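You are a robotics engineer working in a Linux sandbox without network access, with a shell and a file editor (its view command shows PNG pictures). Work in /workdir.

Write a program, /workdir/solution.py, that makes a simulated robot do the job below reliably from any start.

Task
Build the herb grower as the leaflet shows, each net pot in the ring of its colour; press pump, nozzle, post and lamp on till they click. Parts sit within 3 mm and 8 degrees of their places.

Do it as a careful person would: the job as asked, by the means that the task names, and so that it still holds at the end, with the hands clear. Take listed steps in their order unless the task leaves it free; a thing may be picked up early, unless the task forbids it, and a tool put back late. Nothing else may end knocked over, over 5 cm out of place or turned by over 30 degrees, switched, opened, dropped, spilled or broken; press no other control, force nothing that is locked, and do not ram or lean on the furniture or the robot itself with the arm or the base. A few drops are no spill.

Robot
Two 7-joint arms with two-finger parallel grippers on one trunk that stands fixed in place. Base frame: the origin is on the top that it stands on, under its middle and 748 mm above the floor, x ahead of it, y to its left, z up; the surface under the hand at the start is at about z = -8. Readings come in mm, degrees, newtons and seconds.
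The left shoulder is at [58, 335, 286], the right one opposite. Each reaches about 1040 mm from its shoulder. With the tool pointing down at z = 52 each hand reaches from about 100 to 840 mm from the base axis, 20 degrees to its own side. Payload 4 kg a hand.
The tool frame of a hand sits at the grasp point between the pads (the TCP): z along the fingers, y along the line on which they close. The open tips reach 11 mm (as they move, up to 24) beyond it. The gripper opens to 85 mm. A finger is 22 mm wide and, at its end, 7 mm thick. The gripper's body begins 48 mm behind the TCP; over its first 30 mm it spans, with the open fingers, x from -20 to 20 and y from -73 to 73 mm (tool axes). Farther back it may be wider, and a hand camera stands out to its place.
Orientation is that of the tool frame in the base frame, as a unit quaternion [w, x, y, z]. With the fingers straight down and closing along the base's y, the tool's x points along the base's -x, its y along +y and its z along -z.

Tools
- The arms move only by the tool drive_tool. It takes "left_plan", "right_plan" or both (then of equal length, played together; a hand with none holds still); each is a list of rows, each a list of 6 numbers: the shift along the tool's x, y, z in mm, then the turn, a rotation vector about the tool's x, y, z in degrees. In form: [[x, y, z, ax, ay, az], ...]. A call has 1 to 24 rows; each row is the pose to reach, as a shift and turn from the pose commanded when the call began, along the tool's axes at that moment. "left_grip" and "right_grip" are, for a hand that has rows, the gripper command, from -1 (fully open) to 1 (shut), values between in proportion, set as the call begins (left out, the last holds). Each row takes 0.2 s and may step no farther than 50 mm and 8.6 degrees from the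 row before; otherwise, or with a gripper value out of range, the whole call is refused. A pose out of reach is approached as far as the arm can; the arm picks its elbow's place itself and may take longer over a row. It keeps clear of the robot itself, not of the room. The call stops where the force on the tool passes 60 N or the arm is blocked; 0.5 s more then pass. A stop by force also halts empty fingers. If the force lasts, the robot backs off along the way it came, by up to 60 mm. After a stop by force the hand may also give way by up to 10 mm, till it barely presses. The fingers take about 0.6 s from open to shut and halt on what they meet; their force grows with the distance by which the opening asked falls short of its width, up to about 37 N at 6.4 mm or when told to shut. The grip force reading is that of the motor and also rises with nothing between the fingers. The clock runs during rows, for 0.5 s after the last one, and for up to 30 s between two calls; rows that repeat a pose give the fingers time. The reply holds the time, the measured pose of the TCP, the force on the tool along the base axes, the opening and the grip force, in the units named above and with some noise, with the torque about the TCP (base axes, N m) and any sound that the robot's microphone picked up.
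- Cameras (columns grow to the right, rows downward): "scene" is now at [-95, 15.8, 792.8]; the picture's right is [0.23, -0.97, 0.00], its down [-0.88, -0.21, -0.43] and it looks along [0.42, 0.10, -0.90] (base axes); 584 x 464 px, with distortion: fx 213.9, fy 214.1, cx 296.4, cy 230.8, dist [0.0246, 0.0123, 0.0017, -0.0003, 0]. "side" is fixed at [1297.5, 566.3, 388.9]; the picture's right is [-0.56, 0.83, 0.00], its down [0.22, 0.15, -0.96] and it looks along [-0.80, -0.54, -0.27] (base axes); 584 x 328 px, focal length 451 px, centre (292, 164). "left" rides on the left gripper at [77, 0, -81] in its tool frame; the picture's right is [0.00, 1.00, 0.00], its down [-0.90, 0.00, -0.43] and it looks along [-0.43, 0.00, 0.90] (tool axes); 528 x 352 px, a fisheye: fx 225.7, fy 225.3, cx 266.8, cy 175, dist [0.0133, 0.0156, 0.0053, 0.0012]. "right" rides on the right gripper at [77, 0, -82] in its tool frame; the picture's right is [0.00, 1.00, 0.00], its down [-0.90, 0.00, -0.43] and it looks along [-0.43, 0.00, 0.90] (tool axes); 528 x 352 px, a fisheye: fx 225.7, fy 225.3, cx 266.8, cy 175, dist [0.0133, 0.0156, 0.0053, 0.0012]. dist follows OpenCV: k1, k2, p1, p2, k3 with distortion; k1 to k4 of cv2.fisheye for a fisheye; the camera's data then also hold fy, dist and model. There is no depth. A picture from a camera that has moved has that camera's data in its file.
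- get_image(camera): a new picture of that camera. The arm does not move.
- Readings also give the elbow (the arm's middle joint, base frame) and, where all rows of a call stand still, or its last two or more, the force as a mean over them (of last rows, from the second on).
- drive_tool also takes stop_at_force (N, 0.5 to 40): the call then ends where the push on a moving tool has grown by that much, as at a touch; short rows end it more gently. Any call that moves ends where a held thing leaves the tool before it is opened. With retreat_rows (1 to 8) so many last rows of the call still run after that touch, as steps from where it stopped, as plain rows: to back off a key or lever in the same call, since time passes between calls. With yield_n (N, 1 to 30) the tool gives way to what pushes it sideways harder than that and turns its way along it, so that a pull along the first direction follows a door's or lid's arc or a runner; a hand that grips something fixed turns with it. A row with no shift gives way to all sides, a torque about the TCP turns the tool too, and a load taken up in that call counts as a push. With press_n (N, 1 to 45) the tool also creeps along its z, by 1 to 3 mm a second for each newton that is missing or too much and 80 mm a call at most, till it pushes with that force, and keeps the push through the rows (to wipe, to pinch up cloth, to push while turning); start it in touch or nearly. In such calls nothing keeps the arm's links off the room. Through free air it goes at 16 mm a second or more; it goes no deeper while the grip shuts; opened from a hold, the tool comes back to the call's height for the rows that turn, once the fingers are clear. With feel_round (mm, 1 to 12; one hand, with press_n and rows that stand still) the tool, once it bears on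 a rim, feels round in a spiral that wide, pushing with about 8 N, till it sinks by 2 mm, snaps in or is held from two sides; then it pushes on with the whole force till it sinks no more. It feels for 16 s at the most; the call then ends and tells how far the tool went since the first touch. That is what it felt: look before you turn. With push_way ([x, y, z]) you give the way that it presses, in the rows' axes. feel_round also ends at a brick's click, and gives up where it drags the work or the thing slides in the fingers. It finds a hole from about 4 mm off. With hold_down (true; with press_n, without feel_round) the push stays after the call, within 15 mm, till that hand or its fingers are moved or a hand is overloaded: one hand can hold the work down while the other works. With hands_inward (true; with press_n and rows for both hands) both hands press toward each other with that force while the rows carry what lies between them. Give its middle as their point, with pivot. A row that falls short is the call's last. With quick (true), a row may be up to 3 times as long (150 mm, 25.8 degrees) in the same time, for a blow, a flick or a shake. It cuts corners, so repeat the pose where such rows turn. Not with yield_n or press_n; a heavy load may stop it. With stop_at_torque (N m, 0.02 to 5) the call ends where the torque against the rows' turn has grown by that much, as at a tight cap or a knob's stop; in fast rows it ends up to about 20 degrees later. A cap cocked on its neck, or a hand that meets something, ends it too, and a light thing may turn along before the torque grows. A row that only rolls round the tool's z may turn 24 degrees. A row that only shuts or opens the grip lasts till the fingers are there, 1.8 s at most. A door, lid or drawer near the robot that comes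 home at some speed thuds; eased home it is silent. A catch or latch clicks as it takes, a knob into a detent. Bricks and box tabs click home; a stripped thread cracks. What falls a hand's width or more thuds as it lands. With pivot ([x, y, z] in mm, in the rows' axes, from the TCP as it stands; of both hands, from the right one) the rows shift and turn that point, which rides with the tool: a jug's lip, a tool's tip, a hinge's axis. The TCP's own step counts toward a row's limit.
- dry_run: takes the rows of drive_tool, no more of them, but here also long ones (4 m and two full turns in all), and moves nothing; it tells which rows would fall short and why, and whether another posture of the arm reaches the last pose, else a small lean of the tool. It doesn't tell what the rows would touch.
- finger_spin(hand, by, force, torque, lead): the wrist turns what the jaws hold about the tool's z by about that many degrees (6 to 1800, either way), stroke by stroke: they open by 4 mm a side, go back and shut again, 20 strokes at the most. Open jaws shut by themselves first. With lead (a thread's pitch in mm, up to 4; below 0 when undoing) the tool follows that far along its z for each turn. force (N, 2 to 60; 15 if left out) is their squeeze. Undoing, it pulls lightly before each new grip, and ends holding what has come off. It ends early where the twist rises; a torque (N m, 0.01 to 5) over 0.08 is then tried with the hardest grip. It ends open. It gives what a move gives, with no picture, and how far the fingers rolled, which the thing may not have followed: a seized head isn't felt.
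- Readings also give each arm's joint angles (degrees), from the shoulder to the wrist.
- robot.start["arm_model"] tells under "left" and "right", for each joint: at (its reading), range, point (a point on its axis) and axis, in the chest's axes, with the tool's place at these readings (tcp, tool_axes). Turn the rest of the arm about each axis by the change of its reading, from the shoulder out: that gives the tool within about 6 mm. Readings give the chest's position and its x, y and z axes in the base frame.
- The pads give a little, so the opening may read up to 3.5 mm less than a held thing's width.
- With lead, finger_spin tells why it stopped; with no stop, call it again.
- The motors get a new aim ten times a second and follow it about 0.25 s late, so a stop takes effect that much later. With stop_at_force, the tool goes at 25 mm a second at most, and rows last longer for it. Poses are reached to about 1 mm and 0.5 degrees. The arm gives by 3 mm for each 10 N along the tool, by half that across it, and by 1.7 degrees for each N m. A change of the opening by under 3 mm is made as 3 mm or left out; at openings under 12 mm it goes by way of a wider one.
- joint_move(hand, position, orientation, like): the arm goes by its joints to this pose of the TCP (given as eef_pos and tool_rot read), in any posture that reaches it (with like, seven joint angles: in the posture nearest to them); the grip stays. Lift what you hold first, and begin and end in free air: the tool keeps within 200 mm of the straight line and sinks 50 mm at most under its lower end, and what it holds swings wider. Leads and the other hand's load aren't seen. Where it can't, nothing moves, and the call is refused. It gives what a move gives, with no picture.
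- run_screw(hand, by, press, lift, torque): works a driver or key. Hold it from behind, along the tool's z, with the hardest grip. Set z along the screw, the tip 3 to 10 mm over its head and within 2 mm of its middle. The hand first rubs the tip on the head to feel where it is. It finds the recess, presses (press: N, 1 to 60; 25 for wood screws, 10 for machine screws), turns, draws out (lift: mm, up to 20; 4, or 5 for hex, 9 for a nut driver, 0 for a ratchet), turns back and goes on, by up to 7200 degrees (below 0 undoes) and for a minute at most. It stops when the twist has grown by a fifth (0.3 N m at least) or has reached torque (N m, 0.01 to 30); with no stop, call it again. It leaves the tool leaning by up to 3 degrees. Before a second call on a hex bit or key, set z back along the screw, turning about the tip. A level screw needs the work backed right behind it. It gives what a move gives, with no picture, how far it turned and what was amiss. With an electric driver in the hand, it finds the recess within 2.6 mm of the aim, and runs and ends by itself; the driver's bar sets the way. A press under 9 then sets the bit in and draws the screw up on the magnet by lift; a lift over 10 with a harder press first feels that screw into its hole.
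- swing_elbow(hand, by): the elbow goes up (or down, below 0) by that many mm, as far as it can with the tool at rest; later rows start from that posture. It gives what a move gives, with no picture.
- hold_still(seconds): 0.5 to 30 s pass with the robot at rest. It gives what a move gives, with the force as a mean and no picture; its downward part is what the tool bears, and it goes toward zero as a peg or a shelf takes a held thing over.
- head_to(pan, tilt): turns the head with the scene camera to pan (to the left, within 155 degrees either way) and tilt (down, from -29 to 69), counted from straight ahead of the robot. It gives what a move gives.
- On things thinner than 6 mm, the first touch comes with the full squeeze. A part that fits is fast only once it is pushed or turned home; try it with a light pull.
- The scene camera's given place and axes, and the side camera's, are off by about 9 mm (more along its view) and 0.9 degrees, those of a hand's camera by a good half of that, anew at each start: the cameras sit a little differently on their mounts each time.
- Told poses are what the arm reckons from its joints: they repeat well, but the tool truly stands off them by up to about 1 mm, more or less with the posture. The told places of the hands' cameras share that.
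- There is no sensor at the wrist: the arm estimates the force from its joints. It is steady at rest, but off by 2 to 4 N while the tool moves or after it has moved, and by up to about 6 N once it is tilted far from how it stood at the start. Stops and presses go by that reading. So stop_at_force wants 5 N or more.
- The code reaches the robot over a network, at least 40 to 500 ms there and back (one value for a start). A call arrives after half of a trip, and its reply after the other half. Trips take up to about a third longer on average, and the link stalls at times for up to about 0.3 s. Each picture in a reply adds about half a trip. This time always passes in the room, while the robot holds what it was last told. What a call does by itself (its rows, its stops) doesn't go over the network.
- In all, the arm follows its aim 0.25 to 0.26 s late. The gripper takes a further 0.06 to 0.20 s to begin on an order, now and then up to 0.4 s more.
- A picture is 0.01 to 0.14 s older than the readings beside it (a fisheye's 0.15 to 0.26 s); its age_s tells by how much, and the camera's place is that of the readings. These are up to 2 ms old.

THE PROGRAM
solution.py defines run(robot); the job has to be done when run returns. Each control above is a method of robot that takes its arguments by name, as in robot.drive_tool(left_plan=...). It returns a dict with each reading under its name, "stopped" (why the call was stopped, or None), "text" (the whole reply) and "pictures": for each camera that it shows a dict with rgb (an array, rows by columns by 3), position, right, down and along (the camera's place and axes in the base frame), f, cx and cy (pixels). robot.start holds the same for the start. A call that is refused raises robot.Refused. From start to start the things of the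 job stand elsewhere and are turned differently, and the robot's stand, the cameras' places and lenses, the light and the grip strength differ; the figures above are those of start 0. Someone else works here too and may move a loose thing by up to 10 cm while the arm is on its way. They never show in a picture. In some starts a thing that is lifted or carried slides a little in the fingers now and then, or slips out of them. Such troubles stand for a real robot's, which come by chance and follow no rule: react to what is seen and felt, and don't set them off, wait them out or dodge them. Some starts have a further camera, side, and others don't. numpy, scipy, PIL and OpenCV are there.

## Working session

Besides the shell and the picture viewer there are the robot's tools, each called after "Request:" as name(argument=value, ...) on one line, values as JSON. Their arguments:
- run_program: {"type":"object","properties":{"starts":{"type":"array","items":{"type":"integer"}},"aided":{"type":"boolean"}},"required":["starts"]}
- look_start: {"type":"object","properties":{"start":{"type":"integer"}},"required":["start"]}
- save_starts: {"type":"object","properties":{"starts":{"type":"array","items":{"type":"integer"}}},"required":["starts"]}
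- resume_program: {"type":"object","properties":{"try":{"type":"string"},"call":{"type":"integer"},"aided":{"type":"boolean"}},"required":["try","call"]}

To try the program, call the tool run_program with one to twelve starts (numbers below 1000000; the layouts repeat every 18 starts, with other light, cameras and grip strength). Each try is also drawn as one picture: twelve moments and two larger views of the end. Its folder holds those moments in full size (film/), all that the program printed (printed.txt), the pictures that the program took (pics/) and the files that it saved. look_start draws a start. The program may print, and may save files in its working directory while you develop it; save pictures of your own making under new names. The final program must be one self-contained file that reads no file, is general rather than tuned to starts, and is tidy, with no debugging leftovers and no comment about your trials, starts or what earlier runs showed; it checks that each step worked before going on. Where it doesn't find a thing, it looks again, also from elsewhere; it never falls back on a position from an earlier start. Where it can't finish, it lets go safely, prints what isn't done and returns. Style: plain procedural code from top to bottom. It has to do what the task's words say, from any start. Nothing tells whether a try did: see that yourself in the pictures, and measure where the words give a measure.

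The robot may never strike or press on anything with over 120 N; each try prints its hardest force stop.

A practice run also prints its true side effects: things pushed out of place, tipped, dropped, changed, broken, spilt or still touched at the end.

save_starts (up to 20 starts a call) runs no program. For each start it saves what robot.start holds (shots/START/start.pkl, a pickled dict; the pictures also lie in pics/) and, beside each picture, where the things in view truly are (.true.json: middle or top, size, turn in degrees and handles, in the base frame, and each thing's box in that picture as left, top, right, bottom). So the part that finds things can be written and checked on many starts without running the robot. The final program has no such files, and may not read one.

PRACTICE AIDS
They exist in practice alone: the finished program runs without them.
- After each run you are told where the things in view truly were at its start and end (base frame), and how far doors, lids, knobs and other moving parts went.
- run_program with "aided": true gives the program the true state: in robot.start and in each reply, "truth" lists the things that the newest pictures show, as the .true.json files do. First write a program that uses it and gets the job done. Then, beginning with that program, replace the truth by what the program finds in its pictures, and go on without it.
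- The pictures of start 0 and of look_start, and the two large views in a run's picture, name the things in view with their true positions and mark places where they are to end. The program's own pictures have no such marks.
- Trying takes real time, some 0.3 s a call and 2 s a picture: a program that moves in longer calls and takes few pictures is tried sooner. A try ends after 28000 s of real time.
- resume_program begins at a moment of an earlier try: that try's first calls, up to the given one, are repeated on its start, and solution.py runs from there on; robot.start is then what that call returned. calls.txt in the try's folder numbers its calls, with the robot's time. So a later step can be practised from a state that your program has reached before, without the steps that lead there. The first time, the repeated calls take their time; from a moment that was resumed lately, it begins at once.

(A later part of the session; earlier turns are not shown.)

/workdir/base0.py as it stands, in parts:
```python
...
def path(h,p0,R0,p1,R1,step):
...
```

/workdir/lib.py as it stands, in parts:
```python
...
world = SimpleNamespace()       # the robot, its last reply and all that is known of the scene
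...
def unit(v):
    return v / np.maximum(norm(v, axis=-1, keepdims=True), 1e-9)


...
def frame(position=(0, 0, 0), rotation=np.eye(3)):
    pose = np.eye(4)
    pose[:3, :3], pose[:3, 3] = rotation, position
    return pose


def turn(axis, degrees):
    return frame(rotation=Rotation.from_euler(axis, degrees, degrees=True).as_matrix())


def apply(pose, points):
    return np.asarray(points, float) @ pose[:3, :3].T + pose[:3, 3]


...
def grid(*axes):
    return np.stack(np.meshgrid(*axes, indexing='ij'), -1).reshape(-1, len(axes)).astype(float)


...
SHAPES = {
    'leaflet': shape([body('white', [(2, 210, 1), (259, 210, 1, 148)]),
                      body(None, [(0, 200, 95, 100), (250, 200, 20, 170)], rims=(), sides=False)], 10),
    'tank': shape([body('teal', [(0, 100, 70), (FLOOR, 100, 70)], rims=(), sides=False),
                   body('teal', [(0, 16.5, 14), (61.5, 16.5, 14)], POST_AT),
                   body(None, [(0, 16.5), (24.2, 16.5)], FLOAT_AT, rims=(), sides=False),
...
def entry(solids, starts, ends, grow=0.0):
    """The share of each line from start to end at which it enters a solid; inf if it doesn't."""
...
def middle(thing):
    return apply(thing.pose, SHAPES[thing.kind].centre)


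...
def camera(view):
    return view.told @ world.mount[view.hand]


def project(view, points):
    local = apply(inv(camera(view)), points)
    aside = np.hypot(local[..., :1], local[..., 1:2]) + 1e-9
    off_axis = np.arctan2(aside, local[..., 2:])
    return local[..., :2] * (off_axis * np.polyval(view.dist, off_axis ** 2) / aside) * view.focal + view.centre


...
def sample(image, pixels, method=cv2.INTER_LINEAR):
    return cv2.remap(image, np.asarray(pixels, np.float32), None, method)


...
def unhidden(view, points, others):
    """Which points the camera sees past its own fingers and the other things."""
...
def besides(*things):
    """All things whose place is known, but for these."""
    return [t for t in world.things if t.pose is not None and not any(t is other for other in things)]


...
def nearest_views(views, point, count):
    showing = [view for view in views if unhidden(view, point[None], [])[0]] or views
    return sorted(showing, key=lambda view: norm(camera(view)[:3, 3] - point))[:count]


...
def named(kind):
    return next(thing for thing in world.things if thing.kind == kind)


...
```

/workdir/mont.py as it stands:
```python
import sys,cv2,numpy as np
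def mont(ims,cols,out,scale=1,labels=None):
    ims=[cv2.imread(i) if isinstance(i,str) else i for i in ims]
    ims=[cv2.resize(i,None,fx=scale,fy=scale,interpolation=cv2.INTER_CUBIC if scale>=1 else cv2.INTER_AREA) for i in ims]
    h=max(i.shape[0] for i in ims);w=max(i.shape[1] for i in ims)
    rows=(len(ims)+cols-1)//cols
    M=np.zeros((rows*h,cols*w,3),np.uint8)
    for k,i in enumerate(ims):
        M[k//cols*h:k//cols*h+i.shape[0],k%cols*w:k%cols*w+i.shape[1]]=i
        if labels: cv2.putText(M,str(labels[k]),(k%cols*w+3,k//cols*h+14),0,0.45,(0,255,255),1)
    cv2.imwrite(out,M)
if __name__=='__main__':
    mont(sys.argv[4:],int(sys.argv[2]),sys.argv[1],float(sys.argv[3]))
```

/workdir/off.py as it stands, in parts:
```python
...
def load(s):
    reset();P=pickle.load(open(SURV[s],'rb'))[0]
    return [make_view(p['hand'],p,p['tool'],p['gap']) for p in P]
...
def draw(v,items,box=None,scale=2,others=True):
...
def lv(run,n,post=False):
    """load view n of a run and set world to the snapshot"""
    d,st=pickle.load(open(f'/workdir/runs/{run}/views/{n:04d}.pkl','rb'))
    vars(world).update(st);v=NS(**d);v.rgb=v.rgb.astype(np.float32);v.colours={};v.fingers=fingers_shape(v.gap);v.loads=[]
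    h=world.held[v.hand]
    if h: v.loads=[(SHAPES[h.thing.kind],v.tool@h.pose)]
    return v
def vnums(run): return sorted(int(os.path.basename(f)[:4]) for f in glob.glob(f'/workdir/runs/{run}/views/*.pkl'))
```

```bash
cd /workdir && cat src/g_skills.py
```

```text
# ---------------------------------------------------------------- going and looking

SURVEY = {      # x, y, yaw and tilt of the tool for a look at the whole table
    'right': [(470, -230, 135, 5), (560, -280, 75, 15), (430, -200, -10, 25), (540, -60, -55, 20),
              (660, -120, 0, 20), (630, 90, 25, 20), (480, 120, 90, 30)],
    'left': [(470, 370, -135, 5), (480, 470, -80, 15), (690, 430, -45, 25), (400, 400, 10, 25),
             (700, 240, 0, 25), (540, 200, 55, 20), (630, 50, -25, 20), (480, 20, -90, 30)]}


def at_height(pose, z):
    return raised(pose, z - pose[2, 3])


def travel(hand, target, gap=None):
    """Goes up and over everything to the target, or to the lowest safe place above it.

    The other arm makes way first.
    """
    for other in set(SIDES) - world.parked - {hand}:
        park(other)
    if twisted(hand):
        untwist(hand)
    start = tool_pose(hand)
    rows = [start] + glide(hand, start, at_height(target, start[2, 3]), 38)
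    heights = safe_heights(hand, rows, max(gap or 0, opening(hand)))
    heights[-1] = max(heights[-1], target[2, 3])
    numbers = np.arange(len(rows))
    heights = np.maximum(heights, start[2, 3] - 25 * numbers)
    heights = (heights - 25 * (abs(numbers[:, None] - numbers) - 1).clip(0)).max(1)
    heights = np.minimum(np.maximum.accumulate(heights), np.maximum.accumulate(heights[::-1])[::-1])
    rows = [at_height(row, z) for row, z in zip(rows, heights)]
    world.parked.discard(hand)
    if heights[0] > start[2, 3] + 3 and not move(hand, rows[0], step=30):
        return False
    arrived = drive(hand, rows[1:] + rows[-1:], gap) and alike(tool_pose(hand), rows[-1], 9)
    if not arrived and not dropped(hand):
        world.failures[hand].append(target)
    lift_elbow(hand)
    return arrived


def parking(hand):
    return pointing((400, 540 * SIDES[hand], 330), -50 * SIDES[hand])


def untwist(hand):
    """Takes the arm by its joints to a plain posture over its parking place."""
    height = 400 if world.held[hand] else 340
    move(hand, at_height(tool_pose(hand), height))
    goal = at_height(parking(hand), height)
    orientation = np.roll(Rotation.from_matrix(goal[:3, :3]).as_quat(), 1)
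    with suppress(world.robot.Refused):
        note(world.robot.joint_move(hand=hand, position=goal[:3, 3].tolist(), orientation=orientation.tolist(),
                                    like=[-32, 15, 0, 90, 0, 75, 82]))


def park(hand):
    for _ in range(2):
        if hand in world.parked or travel(hand, parking(hand)):
            break
        holding(hand)
    world.parked.add(hand)


def survey_views():
    views = []
    for hand, stops in SURVEY.items():
        for x, y, yaw, tilt in stops:
            travel(hand, pointing((x, y, 300), yaw, tilt), None if holding(hand) else 85)
            views.append(take_view(hand))
    return views


def views_round(point, distance=270):
    """Pictures of a point from up to four sides, by the hand that gets round it best."""
    choices = []
    for hand in SIDES:
        poses = np.array([pointing(point, yaw, tilt) @ frame((0.43 * distance - 77, 0, 81 - 0.9 * distance))
                          for yaw, tilt in grid(range(0, 360, 20), (0, 15, 30))])
        poses[:, 2, 3] = np.maximum(poses[:, 2, 3], safe_heights(hand, poses, 85))
        poses = poses[strain(hand, poses) < 0.9]
        eyes, chosen = (poses @ (77, 0, -81, 1))[:, :2], []
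        spacing = norm(eyes - point[:2], axis=1)
        while len(chosen) < 4 and spacing.max(initial=0) > 45:
            chosen.append(spacing.argmax())
            spacing = norm(eyes[:, None] - eyes[chosen], axis=2).min(1)
        merit = len(chosen) - 0.5 * (hand in world.parked) - 2 * bool(world.held[hand])
        choices.append((merit, hand, sorted(poses[chosen], key=lambda pose: posture(hand, pose).roll)))
    _, hand, poses = max(choices, key=lambda choice: choice[0])
    views = []
    for pose in poses:
        travel(hand, pose, None if holding(hand) else 85)
        views.append(take_view(hand))
    return views


def review(views):
    """Brings the places of all things up to date with the views, and looks for lost ones."""
    for built in (False, True):
        for thing in [thing for thing in besides() if bool(thing.seat) == built]:
            centre = middle(thing)
            near = [view for view in nearest_views(views, centre, 5) if norm(camera(view)[:3, 3] - centre) < 450]
            if len(near) < 2 or (built and family(thing.kind) not in ('dome', 'cap')):
                continue
            if not sits_right(thing, thing.seat, near) if built else track(thing, near) < SEEN:
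                if built:
                    thing.seat.done, thing.seat = False, None
                set_pose(thing, None)
        find([thing.kind for thing in lost()], views, upset=True)


def search(thing):
    """Looks round where the thing was last, and then all over the table if it is still missing."""
    x, y, _ = apply(thing.last_pose, SHAPES[thing.kind].centre)
    review(views_round(np.array([x, y, world.table + 35])))
    if thing.pose is None:
        review(survey_views())


def survey():
    """Finds the table and the parts, and how the hand cameras really sit. Returns the views."""
    for hand in SIDES:
        move(hand, at_height(tool_pose(hand), 330))
    views = survey_views()
    calibrate_by_fingers(views)
    kinds = [thing.kind for thing in world.things]
    for _ in range(2):
        for thing in world.things:
            thing.pose = None
        find(['tank', 'deck', 'lamp'], views)
        calibrate(views, besides(), (6, 4, 3, 2))
    find(['leaflet'], views)
    find(kinds, views)
    calibrate(views, besides(named('leaflet')), (3, 2, 2))
    labels, _ = ndimage.label(ndimage.binary_opening(overhead(views, world.table)['wood'] > 0.7, iterations=3))
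    cells = np.argwhere(labels == np.bincount(labels[labels > 0], minlength=2).argmax())
    world.table_top = cv2.fillConvexPoly(np.zeros(labels.shape, np.uint8), cv2.convexHull(cells[:, ::-1]), 1) > 0
    return views


def unchanged(thing, view):
    """Measures a thing and its neighbours again. False if one of them has been moved."""
    same = True
    for other in [thing] + [t for t in besides(thing) if not t.seat]:
        before, model = middle(other), SHAPES[other.kind]
        if norm(before - middle(thing)) < model.radius + 100:
            if newly_missed(other, track(other, [view]), SEEN if other is thing else FAINT):
                search(other)
                return False
            same &= norm(before - middle(other)) < (10 if model.large else 5)
    return same


def newly_missed(thing, score, least):
    """Whether a thing fails to show, though it did the last time that it was looked for."""
    before, thing.missed = thing.missed, score < least
    return thing.missed and (not before or score < 0.12)


def sits_right(thing, seat, views):
    """Whether the views show the part in its seat, and not just near it."""
    goal, others = place(seat), besides(thing)
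    snug, _ = best_fit(thing.kind, [goal], views, others, np.array([1, 1, 0.3, 0.3, 0.3, 1]))
    starts = [raised(goal @ tilt, 5) for tilt in [frame()] + [turn(a, t) for a in 'xy' for t in (-15, 15)]]
    loose, _ = best_fit(thing.kind, starts, views, others, np.array([3, 3, 0.3, 1, 1, 1]), enough=1)
    return snug is None or snug > max(0.3, (loose or 0) - 0.1)


# ---------------------------------------------------------------- taking and putting

SQUEEZES = {'filter': 4, 'pot': 4.5, 'pellet': 4, 'dome': 4}       # the rest get the full grip
PEEKS = {'deck': (-40, 0, -50), 'lamp': (0, 40, 0)}     # from where the load doesn't hide the seat
RIMS = {        # how far over its seat a part is held up if it misses the opening
    'pump': 8, 'nozzle': 13, 'float': 21, 'filter': 8, 'deck': 20, 'pot': 32, 'pellet': 38,
    'dome': 18, 'cap': 8, 'post': 33, 'lamp': 17}


def lower(hand, z, step=5, limit=9):
    """Goes straight down to z and stops at a touch. Returns how far the TCP stayed above it."""
    start = tool_pose(hand)
    end = at_height(start, z)
    drive(hand, glide(hand, start, end, step) + [end], stop_at_force=limit)
    return tool_pose(hand)[2, 3] - z


def rise(hand):
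    pose = tool_pose(hand)
    return move(hand, at_height(pose, max(safe_heights(hand, [pose], opening(hand))[0], pose[2, 3] + 30)), step=25)


def dropped(hand):
    return bool(world.held[hand]) and opening(hand) < world.held[hand].empty + 0.8


def holding(hand):
    """Whether the hand still has its load. One that has slipped out is left to come to rest."""
    held = world.held[hand]
    if held:
        held.thing.last_pose = tool_pose(hand) @ held.pose
    if dropped(hand):
        world.held[hand] = None
        note(world.robot.hold_still(seconds=3))
    return bool(world.held[hand])


def take(plan):
    """Looks at the thing again, grips it and lifts it. True if it is then in the hand."""
    thing, hand = plan.thing, plan.hand
    if not travel(hand, raised(thing.pose @ plan.grip, 55), 85) or not unchanged(thing, take_view(hand)):
        return False
    grasp = thing.pose @ plan.grip
    there = move_exactly(hand, at_height(grasp, tool_pose(hand)[2, 3] - 5), plan.take_gap)
    there = there and lower(hand, grasp[2, 3]) < 2
    if there and track(thing, [take_view(hand)]) > FAINT and alike(grasp, thing.pose @ plan.grip, 12):
        empty = max(0, plan.width - SQUEEZES.get(family(thing.kind), 9))
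        set_fingers(hand, empty)
        if max(plan.width - 3.6, empty + 0.8) < opening(hand) < plan.width + 2.5:
            world.held[hand] = SimpleNamespace(thing=thing, hand=hand, width=plan.width, empty=empty, misses=0,
                                               pose=inv(tool_pose(hand)) @ thing.pose)
            thing.pose, thing.missed = None, False
            rise(hand)
            return holding(hand)
        set_fingers(hand, plan.take_gap)
    world.failures[hand].append(grasp)
    rise(hand)
    search(thing)
    return False


def drag(thing, hand, touch, shift):
    """Sets the shut finger tips lightly on the thing and draws it along."""
    world.failures[hand].append(touch)
    if travel(hand, raised(touch, 40), 0) and move_exactly(hand, raised(touch, 15)):
        if lower(hand, touch[2, 3] - 8, 2.5, 6) < 8:
            press(hand, touch[2, 3] - 10, 5, keep=True)
            move(hand, frame(shift) @ tool_pose(hand), step=4)
            drive(hand, 2 * [raised(tool_pose(hand), 15)])
    rise(hand)
    search(thing)


def measure_load(hand, view):
    """Sees how the load really sits in the fingers. False if it doesn't show as it should."""
    held, model = world.held[hand], SHAPES[world.held[hand].thing.kind]
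    bare = SimpleNamespace(**{**vars(view), 'loads': []})
    pad = view.tool @ frame((0, 0, tip_reach(held.width) - 8))
    starts = [raised(pad @ turn('y', tilt) @ inv(pad) @ view.tool @ held.pose, -slide)
              for slide in (0, 4, 8, 13, -4) for tilt in (0, -8, 8)]
    loose = 1 if model.large else 2
    spread = np.array([1.5, 0.6, 1.2, 0.4 * loose, loose, 0.5])
    score, pose = best_fit(held.thing.kind, starts, [bare], besides(), spread, view.tool[:3, :3], 0.75)
    if (score or 0) > SEEN:
        held.pose = inv(view.tool) @ pose
        view.loads = [(model, pose)]
    return score is None or score > FAINT


def aim(plan):
    """Where the tool has to be for its load to be at the plan's end."""
    return destination(plan) @ inv(world.held[plan.hand].pose)


def sight(plan, earlier=()):
    """Measures the load and its seat in a new view. None if the plan no longer holds."""
    if not holding(plan.hand):
        return None
    view, before = take_view(plan.hand), aim(plan)
    if not measure_load(plan.hand, view) and plan.seat:
        return None
    if plan.seat and newly_missed(plan.seat.base, see_base(plan.seat, [view, *earlier]), SEEN):
        rise(plan.hand)
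        search(grower())
        return None
    return view if apart(before, aim(plan)) < 25 and angle(before[:3, 2], aim(plan)[:3, 2]) < 12 else None


def see_base(seat, views):
    return track(seat.base, views, (1.5, 1.5, 0.2, 0, 0, 0.3) if seat.kind == 'lamp' else (3, 3, 0.7, 0, 0, 2))


def press(hand, deepest, limit, guided=-np.inf, keep=False):
    """Pushes down in steps, giving way sideways, till it clicks or the force reaches the limit.

    Below the height guided the part is in its opening, and the push may be as hard as the
    grip can pass on. The push is taken back at the end, unless it is to be kept.
    """
    clicks, rest, lead = world.clicks, force(hand), np.zeros(3)
    for _ in range(30):
        now, push = tool_pose(hand), force(hand)[2]
        if world.clicks > clicks or push > (30 if now[2, 3] < guided else limit) or now[2, 3] < deepest:
            break
        step = np.r_[0.1 * (force(hand) - rest)[:2], -3 if push < 42 else -2]
        if not drive(hand, 2 * [frame(step) @ now]):
            return
        lead += (tool_pose(hand) - now)[:3, 3] - step
    if lead[2] > 3 and not keep:
        now = tool_pose(hand)
        drive(hand, glide(hand, now, frame(lead - UP) @ now, 8))


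def press_with_tips(thing, hand):
    """Presses a part that stands in its seat from above, with the finger tips."""
    height, gap = PRESS_ON[thing.kind]
    x = tool_pose(hand)[:3, 0]
    target = pointing(apply(thing.pose, (0, 0, height + tip_reach(gap))), np.degrees(np.arctan2(x[1], x[0])))
    move_exactly(hand, raised(target, 30), gap)
    if lower(hand, target[2, 3] - 2, 2.5, 7) < 15:
        press(hand, target[2, 3] - 4, 51)
    move(hand, raised(target, 45), step=20)


def set_in(plan, end):
    """Lowers the load from just over the opening into its seat, by touch. True if it is in."""
    hand, kind, z = plan.hand, plan.thing.kind, end[2, 3]
    rim = RIMS[family(kind)]
    if not move_exactly(hand, raised(end, rim + 4)):
        return False
    short = lower(hand, z - 2, 2.5, 7) - 2
    if short > rim + 2.5 or not holding(hand):
        return False
    if kind in PRESS_ON:
        if world.clicks < plan.seat.clicks:
            press(hand, z - 4, 22, z + rim - 3)
        return world.clicks >= plan.seat.clicks or tool_pose(hand)[2, 3] < z + rim - 4
    if short > 2.5:
        press(hand, z + 1.5, 11)
    return tool_pose(hand)[2, 3] < z + 4.2


def put(plan):
    """Carries the load to the plan's end, sets it down there and lets go. True if it got there."""
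    thing, hand, seat = plan.thing, plan.hand, plan.seat
    rim = RIMS[family(thing.kind)] if seat else 12
    peeks = seat and thing.kind in PEEKS
    arrived = travel(hand, raised(aim(plan), rim + 22) @ frame(PEEKS[thing.kind] if peeks else (0, 0, 0)))
    first = sight(plan)
    if not first or not arrived:
        return False
    move(hand, at_height(aim(plan), tool_pose(hand)[2, 3]))
    for nudge in [(0, 0, 0), (0, 0, 0), (1.5, 0, 0), (-1.5, 0, 0), (0, 1.5, 0), (0, -1.5, 0)]:
        if holding(hand):
            move(hand, raised(aim(plan), rim + 8), step=20)
        if not sight(plan, [first] if peeks else []):
            return False
        if not seat:
            move(hand, raised(aim(plan), rim + 4))
            lower(hand, aim(plan)[2, 3] - 2.5, 2.5, 6)
        if (not seat or set_in(plan, frame(nudge) @ aim(plan))) and holding(hand):
            set_fingers(hand, plan.end_gap)
            world.held[hand] = None
            set_pose(thing, place(seat) if seat else thing.last_pose)
            rise(hand)
            return True
    rise(hand)
    return False
```

```bash
cd /workdir && cat src/h_main.py; cat dev/log.py; cat dev/drops.py; cat dev/drops.cfg
```

```text
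# ---------------------------------------------------------------- the job

def leaflet_steps(colours):
    """The seats in the leaflet's order, each with the number of clicks heard once it is filled."""
    tank, deck, post = named('tank'), named('deck'), named('post')
    steps = [('pump', tank, (0, 0, FLOOR)), ('nozzle', tank, (0, 0, FLOOR + 32.3)),
             ('float', tank, FLOAT_AT + (FLOOR,)), ('filter', tank, FILTER_AT + (FLOOR,)),
             ('deck', tank, (0, 0, DECK_SEAT))]
    steps += [(colour + ' pot', deck, at + (-20.3,)) for colour, at in zip(colours, RINGS)]
    steps += [('pellet', deck, at + (-16.3,)) for at in RINGS]
    steps += [('dome', deck, at + (14.7,)) for at in RINGS]
    steps += [('cap', deck, CAP_AT + (3.1,)), ('post', deck, POST_AT + (-31.8,)), ('lamp', post, (0, 0, 177))]
    clicks = np.cumsum([kind in PRESS_ON for kind, _, _ in steps])
    return [SimpleNamespace(kind=kind, base=base, pose=frame(at), clicks=count, done=False, tries=0)
            for (kind, base, at), count in zip(steps, clicks)]


def confirm(thing, seat, hand):
    """Checks a part that has been set in: by its click, after a press if need be, or by a look."""
    if thing.kind in PRESS_ON and world.clicks < seat.clicks:
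        press_with_tips(thing, hand)
    views = [take_view(hand)]
    see_base(seat, views)
    if not (world.clicks >= seat.clicks if thing.kind in PRESS_ON else sits_right(thing, seat, views)):
        views = views_round(middle(thing))
        see_base(seat, views)
        if thing.kind in PRESS_ON or not sits_right(thing, seat, views):
            set_pose(thing, None)
            review(views)
            return
    tick_off(thing, seat)


def tick_off(thing, seat):
    seat.done = True
    if thing.kind == 'deck':
        seat.base.seat = SimpleNamespace(base=thing, pose=inv(seat.pose))
    else:
        thing.seat = seat
    set_pose(thing, place(seat))


def install(seat):
    """One try at filling the seat. It may end with the part only put down for a better grip."""
    held = next((world.held[hand] for hand in SIDES if holding(hand)), None)
    loose = [thing for thing in world.things if thing.kind == seat.kind and not thing.seat]
    known = [thing for thing in loose if thing.pose is not None]
    if grower().pose is None or not (held or known):
        return search(grower() if grower().pose is None else loose[0])
    for thing in known:
        if world.clicks >= seat.clicks and alike(thing.pose @ symmetries(thing.kind), place(seat), 12).any():
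            if apart(thing.pose, place(seat)) < 3:
                return tick_off(thing, seat)
    if held:
        held.misses += 1
        plans = [plan_move(held.thing, seat if held.thing.kind == seat.kind and held.misses < 3 else None, held)]
    else:
        plans = [plan_move(thing, seat) for thing in known]
    plan = min(filter(None, plans), key=lambda plan: plan.cost, default=None)
    if plan is None:
        way = None if held else plan_drag(known[0])
        return drag(known[0], *way) if way else search(held.thing if held else known[0])
    if (held or take(plan)) and put(plan):
        if plan.seat:
            confirm(plan.thing, seat, plan.hand)
    elif plan.thing.pose is None and not holding(plan.hand):
        search(plan.thing)


def run(robot):
    kinds = ['tank', 'deck', 'lamp', 'leaflet', 'post', 'pump', 'filter', 'nozzle', 'cap']
    kinds += [colour + ' pot' for colour in POT_COLOURS] + ['float'] + 4 * ['pellet'] + 4 * ['dome']
    vars(world).update(
        robot=robot, reply=robot.start, clicks=0, table=-5.0, parked={'right'}, steps=[],
        mount={hand: frame() for hand in SIDES}, casts={hand: [] for hand in SIDES},
        held={hand: None for hand in SIDES}, failures={hand: [] for hand in SIDES},
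        things=[SimpleNamespace(kind=kind, pose=None, seat=None, missed=False, last_pose=frame((550, 100, 0)))
                for kind in kinds])
    views = survey()
    world.steps = world.steps or leaflet_steps(ring_colours(views))
    while True:
        seat = next((seat for seat in world.steps if not seat.done), None)
        if seat is None or seat.tries > 12:
            break
        seat.tries += 1
        install(seat)
    for hand in SIDES:
        park(hand)
    if seat:
        print('Not done:', seat.kind)
import re,pickle,time,os,copy,traceback,glob
cv2.setNumThreads(1)
np.set_printoptions(suppress=True,precision=1,linewidth=200)
D=SimpleNamespace(n=0,depth=0,f=None)
def log(*a):
    if D.f is None: D.f=open('log.txt','a')
    print(' '*D.depth+' '.join(str(x) for x in a),file=D.f,flush=True)
def six(T):
    if T is None: return 'None'
    s=swing_between(UP if T[2,2]>-0.2 else -UP,T[:3,2]);x=Rotation.from_rotvec(-s).apply(T[:3,0]);s=np.degrees(s)
    return '[%.1f %.1f %.1f |%.1f %.1f y%.1f]'%(*T[:3,3],s[0],s[1],np.degrees(np.arctan2(x[1],x[0])))
def brief(a):
    if isinstance(a,np.ndarray): return six(a) if a.shape==(4,4) else str(a)
    if isinstance(a,float): return '%.2f'%a
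    if isinstance(a,(list,)): return '[%d]'%len(a)
    if isinstance(a,tuple): return '('+', '.join(brief(x) for x in a)+')'
    if hasattr(a,'grip'): return 'PLAN %s %s cost %.1f seat %s gaps %.0f/%.0f/%.0f from %s to %s'%(a.thing.kind,a.hand,a.cost,bool(a.seat),a.width,a.take_gap,a.end_gap,six(a.thing.pose@a.grip) if a.thing.pose is not None else 'hand',six(destination(a)@a.grip))
    if hasattr(a,'kind'): return a.kind
    if hasattr(a,'rgb'): return 'view%d'%a.n
    return str(a)[:60]
def state(): return {k:v for k,v in vars(world).items() if k not in('robot','reply')}
class Proxy:
    def __init__(s,r): s.r=r;s.start=r.start;s.Refused=r.Refused
    def __getattr__(s,name):
        def call(**k):
            try: r=getattr(s.r,name)(**k)
            except s.r.Refused as e:
                log('#REFUSED',name,str(e)[:200]);raise
            D.n+=1
            if 'left_eef_pos' in r:
                for h in [h for h in SIDES if h+'_plan' in k or k.get('hand')==h]:
                    w,x,y,z=r[h+'_tool_rot']
                    log('#%d %.1fs %s %s n%d'%(D.n,r['clock'],name[:5],h[0],len(k.get(h+'_plan',[]))),six(frame(r[h+'_eef_pos'],Rotation.from_quat([x,y,z,w]).as_matrix())),'F',np.array(r[h+'_force']),'gap %.1f/%.0f'%(r[h+'_finger_gap'],r[h+'_finger_force']),'HEARD '+str(r['heard']) if r.get('heard') else '','STOP '+str(r['stopped'])[11:].replace('the force on the tool changed by as much as was asked','touch').split(';')[0][:90] if r['stopped'] else '')
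                    if len(k.get(h+'_plan',[0]*9))>8: print(D.n,h,r[h+'_joint angles'],file=open('joints.txt','a'))
                m=re.search(r'hardest press of base.*|.* out of reach.*',r['text'])
                if m and m[0]!=getattr(D,'last',None): D.last=m[0];log('STOP note',m[0][:150])
                if r.get('heard') and name=='hold_still': log('HEARD',r['heard'])
            elif r.get('heard'): log('HEARD(img)',r['heard'])
            return r
        return call
def wrap(name,after=None,quiet=False):
    f=globals()[name]
    def g(*a,**k):
        t=time.process_time()
        if not quiet: log('>'+name,*[brief(x) for x in a])
        D.depth+=1
        pre=after(a,None) if after else None
        try: r=f(*a,**k)
        finally: D.depth-=1
        t=time.process_time()-t
        log('<'+name,*([brief(x) for x in a[:1]] if quiet else []),brief(r),after(a,pre) if after else '','cpu%.1f'%t if t>1 else '')
        return r
    globals()[name]=g
def _moved(a,pre):
    if pre is None: return [a[0].pose]
    return brief(D.score)+' '+six(a[0].pose)+' d'+six(inv(pre[0])@a[0].pose) if pre[0] is not None and a[0].pose is not None else six(a[0].pose)
def _load(a,pre):
    h=world.held[a[0]]
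    if not h: return 'nothing'
    if pre is None: return [h.pose]
    c=frame(SHAPES[h.thing.kind].centre);return brief(D.score)+' '+six(tool_pose(a[0])@h.pose)+' in tool d %s rot %s'%(((h.pose@c)-(pre[0]@c))[:3,3],Rotation.from_matrix((h.pose@inv(pre[0]))[:3,:3]).as_rotvec(degrees=True))
_tv=take_view
def take_view(hand):
    v=_tv(hand);v.n=D.n;os.makedirs('views',exist_ok=True)
    d={k:x for k,x in vars(v).items() if k not in('fingers','loads','colours','rgb')};d['rgb']=v.rgb.astype(np.uint8)
    pickle.dump((d,{k:x for k,x in state().items() if k!='table_top'}),open('views/%04d.pkl'%D.n,'wb'));log('view',D.n,hand)
    return v
for n in 'take put press press_with_tips search survey confirm drag untwist'.split():
    if n in globals(): wrap(n)
wrap('plan_move',quiet=True)
_bf=best_fit
def best_fit(*a,**k):
    r=_bf(*a,**k);D.prev=getattr(D,'score',None);D.score=r[0];return r
wrap('sits_right',lambda a,pre:[1] if pre is None else brief(D.prev)+' '+brief(D.score),True)
wrap('track',_moved,True);wrap('measure_load',_load,True)
_install=install
def install(seat,*a):
    log('=====',seat.kind,'call',D.n,'table %.1f'%world.table)
    os.makedirs('states',exist_ok=True);pickle.dump((state(),D.n,world.reply['clock']),open('states/%04d.pkl'%D.n,'wb'))
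    if seat.kind==globals().get('STOP_AT'): raise SystemExit
    return _install(seat,*a)
_survey=survey
def survey():
    if world.reply['clock']<5: return _survey()
    here=os.getcwd().split('_start')[-1].split('_')[0]
    for f in sorted(glob.glob('/workdir/runs/*_start%s*/states/*.pkl'%here))[::-1]:
        st,n,clock=pickle.load(open(f,'rb'))
        if f.split('/')[3] in open('/workdir/dev/resume.txt').read().split() and abs(clock-world.reply['clock'])<0.3:
            vars(world).update(st);D.n=n;log('resumed from',f);return
    raise RuntimeError('no state %s %s'%(os.getcwd(),world.reply['clock']))
_run=run
def run(robot):
    t=time.time()
    try: _run(Proxy(robot))
    except SystemExit: pass
    except Exception:
        log(traceback.format_exc());print(traceback.format_exc()[-500:])
    log('END calls',D.n,'clock',world.reply['clock'],'real %.0f cpu %.0f'%(time.time()-t,time.process_time()))
    for t in world.things: log('FINAL',t.kind,bool(t.seat),six(t.pose))
    pickle.dump((state(),D.n,world.reply['clock']),open('final.pkl','wb'))
import random
exec(open('/workdir/dev/drops.cfg').read())
D.plan=None;D.dropped={}
_take=take
def take(plan):
    k=family(plan.thing.kind);n=D.dropped.get(id(plan.thing),0)
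    D.plan=random.randint(3,20) if n<MAXD and random.random()<PDROP.get(k,0) else None
    return _take(plan)
_drive=drive
def drive(hand,poses,gap=None,**o):
    h=world.held[hand]
    if not h or D.plan is None: return _drive(hand,poses,gap,**o)
    if o: D.plan=None;return _drive(hand,poses,gap,**o)
    if D.plan>=len(poses): D.plan-=len(poses);return _drive(hand,poses,gap,**o)
    k=D.plan;D.plan=None;D.dropped[id(h.thing)]=D.dropped.get(id(h.thing),0)+1
    if k: _drive(hand,poses[:k],gap)
    log('STOP SYNTHETIC DROP',h.thing.kind,six(tool_pose(hand)@h.pose))
    _drive(hand,(poses[k:k+2]+poses[k:k+2][-1:])[:2],min(85,h.width+25))
    _drive(hand,[tool_pose(hand)],h.empty)
    return False
_install2=install
def install(seat):
    if seat.tries>GIVE_UP and not any(world.held.values()):
        log('STOP GAVE UP',seat.kind)
        if seat.kind in('pump','nozzle','float','filter','deck','post'): raise SystemExit
        for s in world.steps:
            if norm(s.pose[:2,3]-seat.pose[:2,3])<1 and s.base is seat.base: s.done=True
        return
    _install2(seat)
PDROP=dict(pump=.4,nozzle=.6,float=.6,filter=.6,deck=.5,pot=.3,pellet=.3,dome=.3,cap=.7,post=.4,lamp=.7);MAXD=1;GIVE_UP=8
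```

```bash
cd /workdir && cat off.py tr.py sd.py sv.py an.py lg.py; ls runs | tail -40; nproc; free -g; df -h . | tail -1
```

```text
import sys,os,glob,json,pickle,time,subprocess
os.environ['OMP_NUM_THREADS']=os.environ['OPENBLAS_NUM_THREADS']='1'
src=''.join(open(f).read() for f in sorted(glob.glob('/workdir/src/*.py')))
if not os.path.exists('/workdir/lib.py') or open('/workdir/lib.py').read()!=src: open('/workdir/lib.py','w').write(src)
import lib
from lib import *
from mont import mont
cv2.setNumThreads(1)
np.set_printoptions(suppress=True,precision=2,linewidth=200)
NS=SimpleNamespace
NAME={'herb grower tank':'tank','filter block':'filter','level float':'float','planting deck':'deck','peat pellet':'pellet','seedling dome':'dome'}
SURV={int(f.split('start')[1].split('/')[0]):f for f in glob.glob('/workdir/runs/00[89]_*/mypics.pkl')}
def truth(s):
    out={}
    for f in glob.glob(f'/workdir/shots/{s}/pics/*.true.json'):
        for t in json.load(open(f))['things']:
            k=NAME.get(t['name'],t['name'].replace(' net',''))
            T=frame((*t['centre'][:2],t['foot_top_z'][0]))@turn('z',t['yaw'])
            if k=='tank':T=T@frame((0,-14,0))
            out[k,tuple(t['centre'])]=NS(kind=k,pose=T,placed=False)
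    return list(out.values())
def reset():
    world.mount={h:frame() for h in SIDES};world.table=-4.;world.things=[];world.casts={h:[] for h in SIDES}
def load(s):
    reset();P=pickle.load(open(SURV[s],'rb'))[0]
    return [make_view(p['hand'],p,p['tool'],p['gap']) for p in P]
def yaw(T): return np.degrees(np.arctan2(T[1,0],T[0,0]))
def six(T): return np.r_[T[:3,3],Rotation.from_matrix(T[:3,:3]).as_rotvec(degrees=True)]
def draw(v,items,box=None,scale=2,others=True):
    uvs=[]
    for it in items:
        m,T=(SHAPES[it.kind],it.pose) if hasattr(it,'kind') else it
        uvs.append(project(v,apply(T,m.points[visible_edges(m,T,v,[o for o in items if o is not it and hasattr(o,'kind')] if hasattr(it,'kind') else None)])))
    if box is None: box=(0,0,528,352)
    if isinstance(box,int):
        a=uvs[0] if len(uvs[0]) else np.array([[264,176]]);c=(a.min(0)+a.max(0))/2;r=np.ptp(a,axis=0).max()/2+box;box=np.r_[c-r,c+r].astype(int).clip(0)
    x0,y0,x1,y1=box;im=v.rgb[y0:y1,x0:x1,::-1].clip(0,255).astype(np.uint8)
    if scale>20: scale=scale/max(im.shape[:2])
    im=cv2.resize(im,None,fx=scale,fy=scale,interpolation=cv2.INTER_CUBIC)
    for uv in uvs:
        for u in (uv-[x0,y0]+.5)*scale-.5: cv2.circle(im,tuple((u*16).astype(int)),8 if scale<3 else 13,(255,0,255),-1,cv2.LINE_AA,4)
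    return im
def lv(run,n,post=False):
    """load view n of a run and set world to the snapshot"""
    d,st=pickle.load(open(f'/workdir/runs/{run}/views/{n:04d}.pkl','rb'))
    vars(world).update(st);v=NS(**d);v.rgb=v.rgb.astype(np.float32);v.colours={};v.fingers=fingers_shape(v.gap);v.loads=[]
    h=world.held[v.hand]
    if h: v.loads=[(SHAPES[h.thing.kind],v.tool@h.pose)]
    return v
def vnums(run): return sorted(int(os.path.basename(f)[:4]) for f in glob.glob(f'/workdir/runs/{run}/views/*.pkl'))
import sys,re
# tr.py run [from-call] [to-call]: one line per try that isn't plain
run=sys.argv[1].replace('_','_start');lo=int(sys.argv[2]) if len(sys.argv)>2 else 0;hi=int(sys.argv[3]) if len(sys.argv)>3 else 1e9
def r0(s): return re.sub(r'-?\d+\.\d',lambda m:str(round(float(m[0]))),s).replace('|0 0 y','y')
last=None;rep=0
for blk in open(f'/workdir/runs/{run}/log.txt').read().split('===== '):
    m=re.match(r'(.*) call (\d+)',blk);kind,call=(m[1],int(m[2])) if m else('survey',0)
    if not lo<=call<=hi: continue
    o=[];plain=True;nt=0
    for s in map(str.strip,blk.split('\n')):
        m=re.search(r'^<plan_move.*PLAN .* (left|right) cost (\S+) seat (\w+) gaps (\S+) from (.*) to (\[.*\])',s)
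        if s.startswith('>take') or s.startswith('>put') and 'from hand' in s and not o:
            m=re.search(r'PLAN .* (left|right) cost (\S+) seat (\w+) gaps (\S+) from (.*) to (\[.*\])',s)
            o.append(f'{m[1][0].upper()} c{m[2]} w{m[4].split("/")[0]} {r0(m[5])}>'+('seat' if m[3]=='True' else r0(m[6])));plain&=m[3]=='True' or '-r' not in sys.argv and call>=0 and len(sys.argv)<3
        elif s.startswith(('<take False','<put False','>search','>press_with','Traceback','#REF','>drag','>untwist','>shove')) or (s.startswith('<sits_right') and 'False' in s): o.append(' '.join(s.split()[:5 if 'sits' in s else 2 if s[0]=='<' else 3 if 'search' in s else 1]));plain=False
        elif s.startswith('FOUND') and call: o.append(r0(s[6:]));plain=False
        elif s.endswith('can: row 1'): pass
        elif 'SYNTH' in s: o.append('DROP '+r0(s[s.index('['):]));plain=False
        elif 'HEARD' in s and 'HEARD snap' not in s or ('STOP' in s and 'touch' not in s): o.append(s[s.index('HEARD') if 'HEARD' in s else s.index('STOP'):][:80].strip());plain=False
        elif s.startswith('<measure_load'):
            nt+=1;m=re.match(r'<measure_load \w+ \S+ (\S+) .* d \[(.*?)\] rot \[(.*?)\]',s)
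            if nt==3: o.append('retry');plain=False
            if m and nt<3:
                d=[round(float(x)) for x in m[2].split()];r=[round(float(x)) for x in m[3].split()]
                if m[1]=='None' or float(m[1])<.33 or max(map(abs,d))>3 or max(map(abs,r))>4: o.append(f'load {m[1]} d{d} r{r}'.replace(', ',','));plain=False
        elif s.startswith('END'): o.append(s);plain=False
    if not plain or len(sys.argv)>2:
        t='; '.join(o)
        if t==last: rep+=1;continue
        if rep: print('  x',rep);rep=0
        print(call,kind+':',t);last=t
from off import *
# sd.py ncols size margin run:call[:kind] ... last views before that install state, with the state's overlay
nc,size,margin=map(int,sys.argv[1:4]);ims=[];L=[]
for a in sys.argv[4:]:
    run,n,*k=a.split(':');run=run.replace('_','_start');n=int(n)
    sts=sorted(int(f[-8:-4]) for f in glob.glob(f'runs/{run}/states/*.pkl'));p=max([0]+[s for s in sts if s<n])
    ns=[x for x in vnums(run) if p<x<=n];vs=[lv(run,x) for x in ns]
    vars(world).update(pickle.load(open(f'runs/{run}/states/{n:04d}.pkl','rb'))[0])
    kind=k[0] if k else next(s for s in world.steps if not s.done).kind
    c=[t for t in world.things if t.kind.startswith(kind) and not t.seat]
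    t=min(c,key=lambda t:t.last_pose[2,2]-t.last_pose[2,3]/100);t.pose=t.last_pose
    vs=[v for v in vs if unhidden(v,middle(t)[None],[])[0]][-4:] or vs
    for v in ([vs[i] for i in np.linspace(0,len(vs)-1,nc).round().astype(int)] if nc!=2 else [vs[0],vs[len(vs)//2]]):
        c=project(v,middle(t));r=SHAPES[t.kind].radius*225/norm(camera(v)[:3,3]-middle(t))+margin;c=np.clip(c,r,np.array([528,352])-r)
        ims.append(draw(v,[t] if 'A' not in os.environ else besides(),np.r_[c-r,c+r].astype(int).clip(0),size));L.append(f'{run[-2:]} {v.n}')
mont(ims,1600//size//nc*nc,'v/a.png',1,L)
from off import *
# sv.py out cols scale box|- overlay(0/1) run:n,n,n ...
out,cols,scale,box,ov=sys.argv[1:6];ims=[];L=[]
box=None if box=='-' else tuple(map(int,box.split(',')))
for a in sys.argv[6:]:
    run,ns=a.split(':');run=run.replace('_','_start')
    for n in map(int,ns.split(',')):
        n=min(vnums(run),key=lambda k:abs(k-n));v=lv(run,n);ims.append(draw(v,(besides()+v.loads) if ov=='1' else [],box,float(scale)));L.append(f'{run} {n}')
mont(ims,int(cols),f'v/{out}.png',1,L)
import sys,re,glob
# an.py run-prefix... : anomalies only
for a in sys.argv[1:]:
  for f in sorted(glob.glob('/workdir/runs/%s%s/log.txt'%(a.replace('_','_start'),'' if '_' in a else '_*'))):
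    print('##',f.split('/')[3]);kind='';call=0;out=[];seq=[];nt=0
    for l in open(f):
        s=l.strip()
        m=re.match(r'#(\d+)',s)
        if m: call=int(m[1])
        if s.startswith('====='): kind=s[6:].split(' call')[0];nt=0
        if s.startswith('<plan_move'):
            if 'None' in s: out.append(f'{kind} {call} no plan')
        if s.startswith('>put'): seq.append(kind.split()[-1][:4]+':'+('L' if ' left ' in s else 'R')+('' if 'seat True' in s else '*'))
        if s.startswith('<measure_load'):
            nt+=1
            if nt==3: out.append(f'{kind} {call} retry')
            m=re.match(r'<measure_load \w+ \S+ (\S+) .* d \[(.*?)\] rot \[(.*?)\]',s)
            if m:
                d=[float(x) for x in m[2].split()];r=[float(x) for x in m[3].split()]
                if m[1]=='None' or float(m[1])<.4 or max(map(abs,d))>2.5 or max(map(abs,r))>3: out.append(f'{kind} {call} load {m[1]} d{d} r{r}')
        if s.startswith(('<take False','<put False','>search','>press_with','Traceback','#REF','END','>drag','>push')) or (s.startswith('<sits_right') and 'False' in s): out.append(f'{kind} {call} {s[:70]}')
        if 'HEARD' in s and 'HEARD snap' not in s or ('STOP' in s and 'touch' not in s): out.append(f'{kind} {call} '+s[s.index('HEARD') if 'HEARD' in s else s.index('STOP'):][:90])
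        if 'HEARD snap' in s: seq.append('snap%.0f'%float(re.search(r'F \[(.*?)\]',s)[1].split()[2]))
        if ' joint ' in s and call>4: out.append(f'{kind} {call} joint_move')
    print('  ',' '.join(x for x in seq if x[:3] not in('pot','pel','dom') or '*' in x));print('\n'.join('   '+o for o in (out if len(out)<16 else out[:13]+['...%d more'%len(out)]+out[-2:])))
import sys,re
# lg.py run step-regex [max lines] [skip] [-b brief]
run=sys.argv[1].replace('_','_start');pat=sys.argv[2];n=int(sys.argv[3]) if len(sys.argv)>3 else 60;skip=int(sys.argv[4]) if len(sys.argv)>4 else 0;b='-b' in sys.argv
on=False;out=[];kind=''
for l in open(f'/workdir/runs/{run}/log.txt'):
    l=l.rstrip()
    if l.startswith('====='): kind=l[6:].split(' call')[0];on=bool(re.search(pat,l)) or (on and pat[0]=='#')
    elif pat[0]=='#' and (l.strip().startswith(pat+' ') or l.strip().startswith('view '+pat[1:]+' ')): on=True
    if not on or l.startswith('FINAL') or l.strip().startswith(('>take','>put','<press','>confirm','<confirm')): continue
    m=re.match(r'\s*<track (.*?) ([01][.0-9]*) ',l);bad=m and float(m[2])<.38
    if m and not bad and m[1] not in(kind,'tank','deck','post'): continue
    if b and (l.strip().startswith('#') and not re.search('STOP|HEARD|REF',l) or (m and not bad)): continue
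    l=re.sub(r' \d+\.\ds drive','',l).replace('-0.0','0').replace(' 0.0 ',' 0 ').replace('|0.0','|0').replace('(left hand): ','').replace('(right hand): ','').replace('measure_load','load').replace(' None ',' ')
    out.append(re.sub(r'(?<=\S)  +',' ',l)[:170])
print('\n'.join(out[skip:skip+n]));print('(%d lines)'%len(out))
005_start0
007_start0
008_start1
008_start2
008_start3
008_start4
009_start10
009_start11
009_start12
009_start13
009_start14
009_start15
009_start16
009_start17
009_start5
009_start6
009_start7
009_start8
010_start15
010_start16
010_start6
011_start0
012_start15
012_start16
012_start4
012_start6
013_start4
014_start1
014_start12
014_start2
014_start3
014_start5
014_start8
015_start8
016_start10
016_start12
016_start4
016_start7
016_start8
016_start9
2
               total        used        free      shared  buff/cache   available
Mem:               3           0           3           0           0           3
Swap:              0           0           0
/dev/vda        252G  4.0G   78G   5% /
```

```bash
cd /workdir && cat > t12.py <<'E'
from off import *
def ridge(pose,views,others):
    hub, box = frame((0, 0, 15.3)), SHAPES['pump'].solids[:1]
    twins = [pose @ hub @ turn('x', quarter) @ inv(hub) for quarter in range(0, 360, 90)]
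    out=[]
    for twin in twins:
        tip=apply(twin,grid([0],[0],(35,37,39,41)));marks=[];ws=[]
        for view in views:
            eye=camera(view)[:3,3]
            beside = np.isinf(entry(box, apply(inv(twin), eye), apply(inv(twin), 2 * tip - eye), 1.5))
            shown = beside & unhidden(view, tip, others) & (tip[:, 2] > world.table)
            side=9*unit(np.cross(twin[:3,2],tip-eye))
            l,c,r=[sample(view.rgb,project(view,tip+k*side)[None])[0].sum(1)+20 for k in(-1,0,1)]
            marks+=list((1-c/np.minimum(l,r))[shown])
        out.append((twin[2,2],len(marks),np.sum(marks)/(len(marks)+2),twin))
    return out
ims=[];L=[]
for run in sorted(os.listdir('runs')):
    if not os.path.isdir(f'runs/{run}/states') or run[:3] in('010','013','015'): continue
    n=sorted(int(f[-8:-4]) for f in glob.glob(f'runs/{run}/states/*.pkl'))[0]
    try: vs=[lv(run,k) for k in vnums(run) if k<=n]
    except Exception as e: print(run,e);continue
    vars(world).update(pickle.load(open(f'runs/{run}/states/{n:04d}.pkl','rb'))[0])
    t=named('pump');near=nearest_views(vs,middle(t),6)
    o=ridge(t.pose,near,besides(t))
    print(run,' '.join('(z%.0f n%d %.2f)'%x[:3] for x in o))
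    k=[k for k in vnums(run) if k>n][0];v=lv(run,k);t=named('pump')
    o=ridge(t.pose,[v],besides(t))
    print('   close',' '.join('(z%.0f n%d %.2f)'%x[:3] for x in o))
    c=project(v,middle(t));ims.append(draw(v,[t],np.r_[c-75,c+75].astype(int).clip(0),200));L.append(run)
mont(ims,8,'v/a.png',1,L)
E
python t12.py
```

```text
012_start15 (z0 n13 0.31) (z-1 n0 0.00) (z-0 n16 0.01) (z1 n0 0.00)
   close (z0 n0 0.00) (z-1 n0 0.00) (z-0 n0 0.00) (z1 n0 0.00)
012_start16 (z1 n0 0.00) (z-0 n9 0.03) (z-1 n0 0.00) (z0 n12 0.03)
   close (z1 n0 0.00) (z-0 n1 -0.00) (z-1 n0 0.00) (z0 n3 -0.02)
012_start4 (z1 n0 0.00) (z0 n13 0.04) (z-1 n0 0.00) (z-0 n12 -0.11)
   close (z1 n0 0.00) (z0 n2 -0.07) (z-1 n0 0.00) (z-0 n3 -0.08)
012_start6 (z1 n0 0.00) (z0 n14 0.06) (z-1 n0 0.00) (z-0 n14 -0.07)
   close (z1 n0 0.00) (z0 n1 -0.05) (z-1 n0 0.00) (z-0 n3 0.05)
014_start1 (z-0 n16 0.37) (z-1 n0 0.00) (z0 n15 -0.02) (z1 n0 0.00)
   close (z-0 n0 0.00) (z-1 n0 0.00) (z0 n2 0.01) (z1 n0 0.00)
014_start12 (z0 n8 -0.02) (z-1 n0 0.00) (z-0 n12 0.03) (z1 n0 0.00)
   close (z0 n0 0.00) (z-1 n0 0.00) (z-0 n2 -0.04) (z1 n0 0.00)
014_start2 (z1 n0 0.00) (z-0 n14 -0.03) (z-1 n0 0.00) (z0 n13 -0.05)
   close (z1 n0 0.00) (z-0 n0 0.00) (z-1 n0 0.00) (z0 n2 0.02)
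014_start3 (z1 n0 0.00) (z0 n10 0.02) (z-1 n0 0.00) (z-0 n11 0.01)
   close (z1 n0 0.00) (z0 n3 -0.03) (z-1 n0 0.00) (z-0 n1 -0.06)
014_start5 (z1 n0 0.00) (z0 n13 -0.05) (z-1 n0 0.00) (z-0 n10 -0.08)
   close (z1 n0 0.00) (z0 n1 -0.01) (z-1 n0 0.00) (z-0 n3 0.02)
014_start8 (z-0 n13 0.41) (z-1 n0 0.00) (z0 n17 -0.02) (z1 n0 0.00)
   close (z-0 n0 0.00) (z-1 n0 0.00) (z0 n0 0.00) (z1 n0 0.00)
016_start10 (z-1 n0 0.00) (z-0 n4 0.01) (z1 n0 0.00) (z0 n4 0.08)
   close (z-1 n0 0.00) (z-0 n4 0.00) (z1 n0 0.00) (z0 n4 0.41)
016_start12 (z-0 n12 0.09) (z-1 n0 0.00) (z0 n4 -0.02) (z1 n0 0.00)
   close (z-0 n2 -0.07) (z-1 n0 0.00) (z0 n0 0.00) (z1 n0 0.00)
016_start4 (z1 n0 0.00) (z-0 n12 -0.15) (z-1 n0 0.00) (z0 n13 0.03)
   close (z1 n0 0.00) (z-0 n3 -0.07) (z-1 n0 0.00) (z0 n2 -0.13)
016_start7 (z-1 n0 0.00) (z-0 n10 0.22) (z1 n0 0.00) (z0 n9 -0.11)
   close (z-1 n0 0.00) (z-0 n2 0.19) (z1 n0 0.00) (z0 n4 0.04)
016_start8 (z-0 n13 0.38) (z-1 n0 0.00) (z0 n17 -0.02) (z1 n0 0.00)
   close (z-0 n0 0.00) (z-1 n0 0.00) (z0 n0 0.00) (z1 n0 0.00)
016_start9 (z1 n0 0.00) (z-0 n10 -0.05) (z-1 n0 0.00) (z0 n11 0.03)
   close (z1 n0 0.00) (z-0 n0 0.00) (z-1 n0 0.00) (z0 n2 0.03)
```

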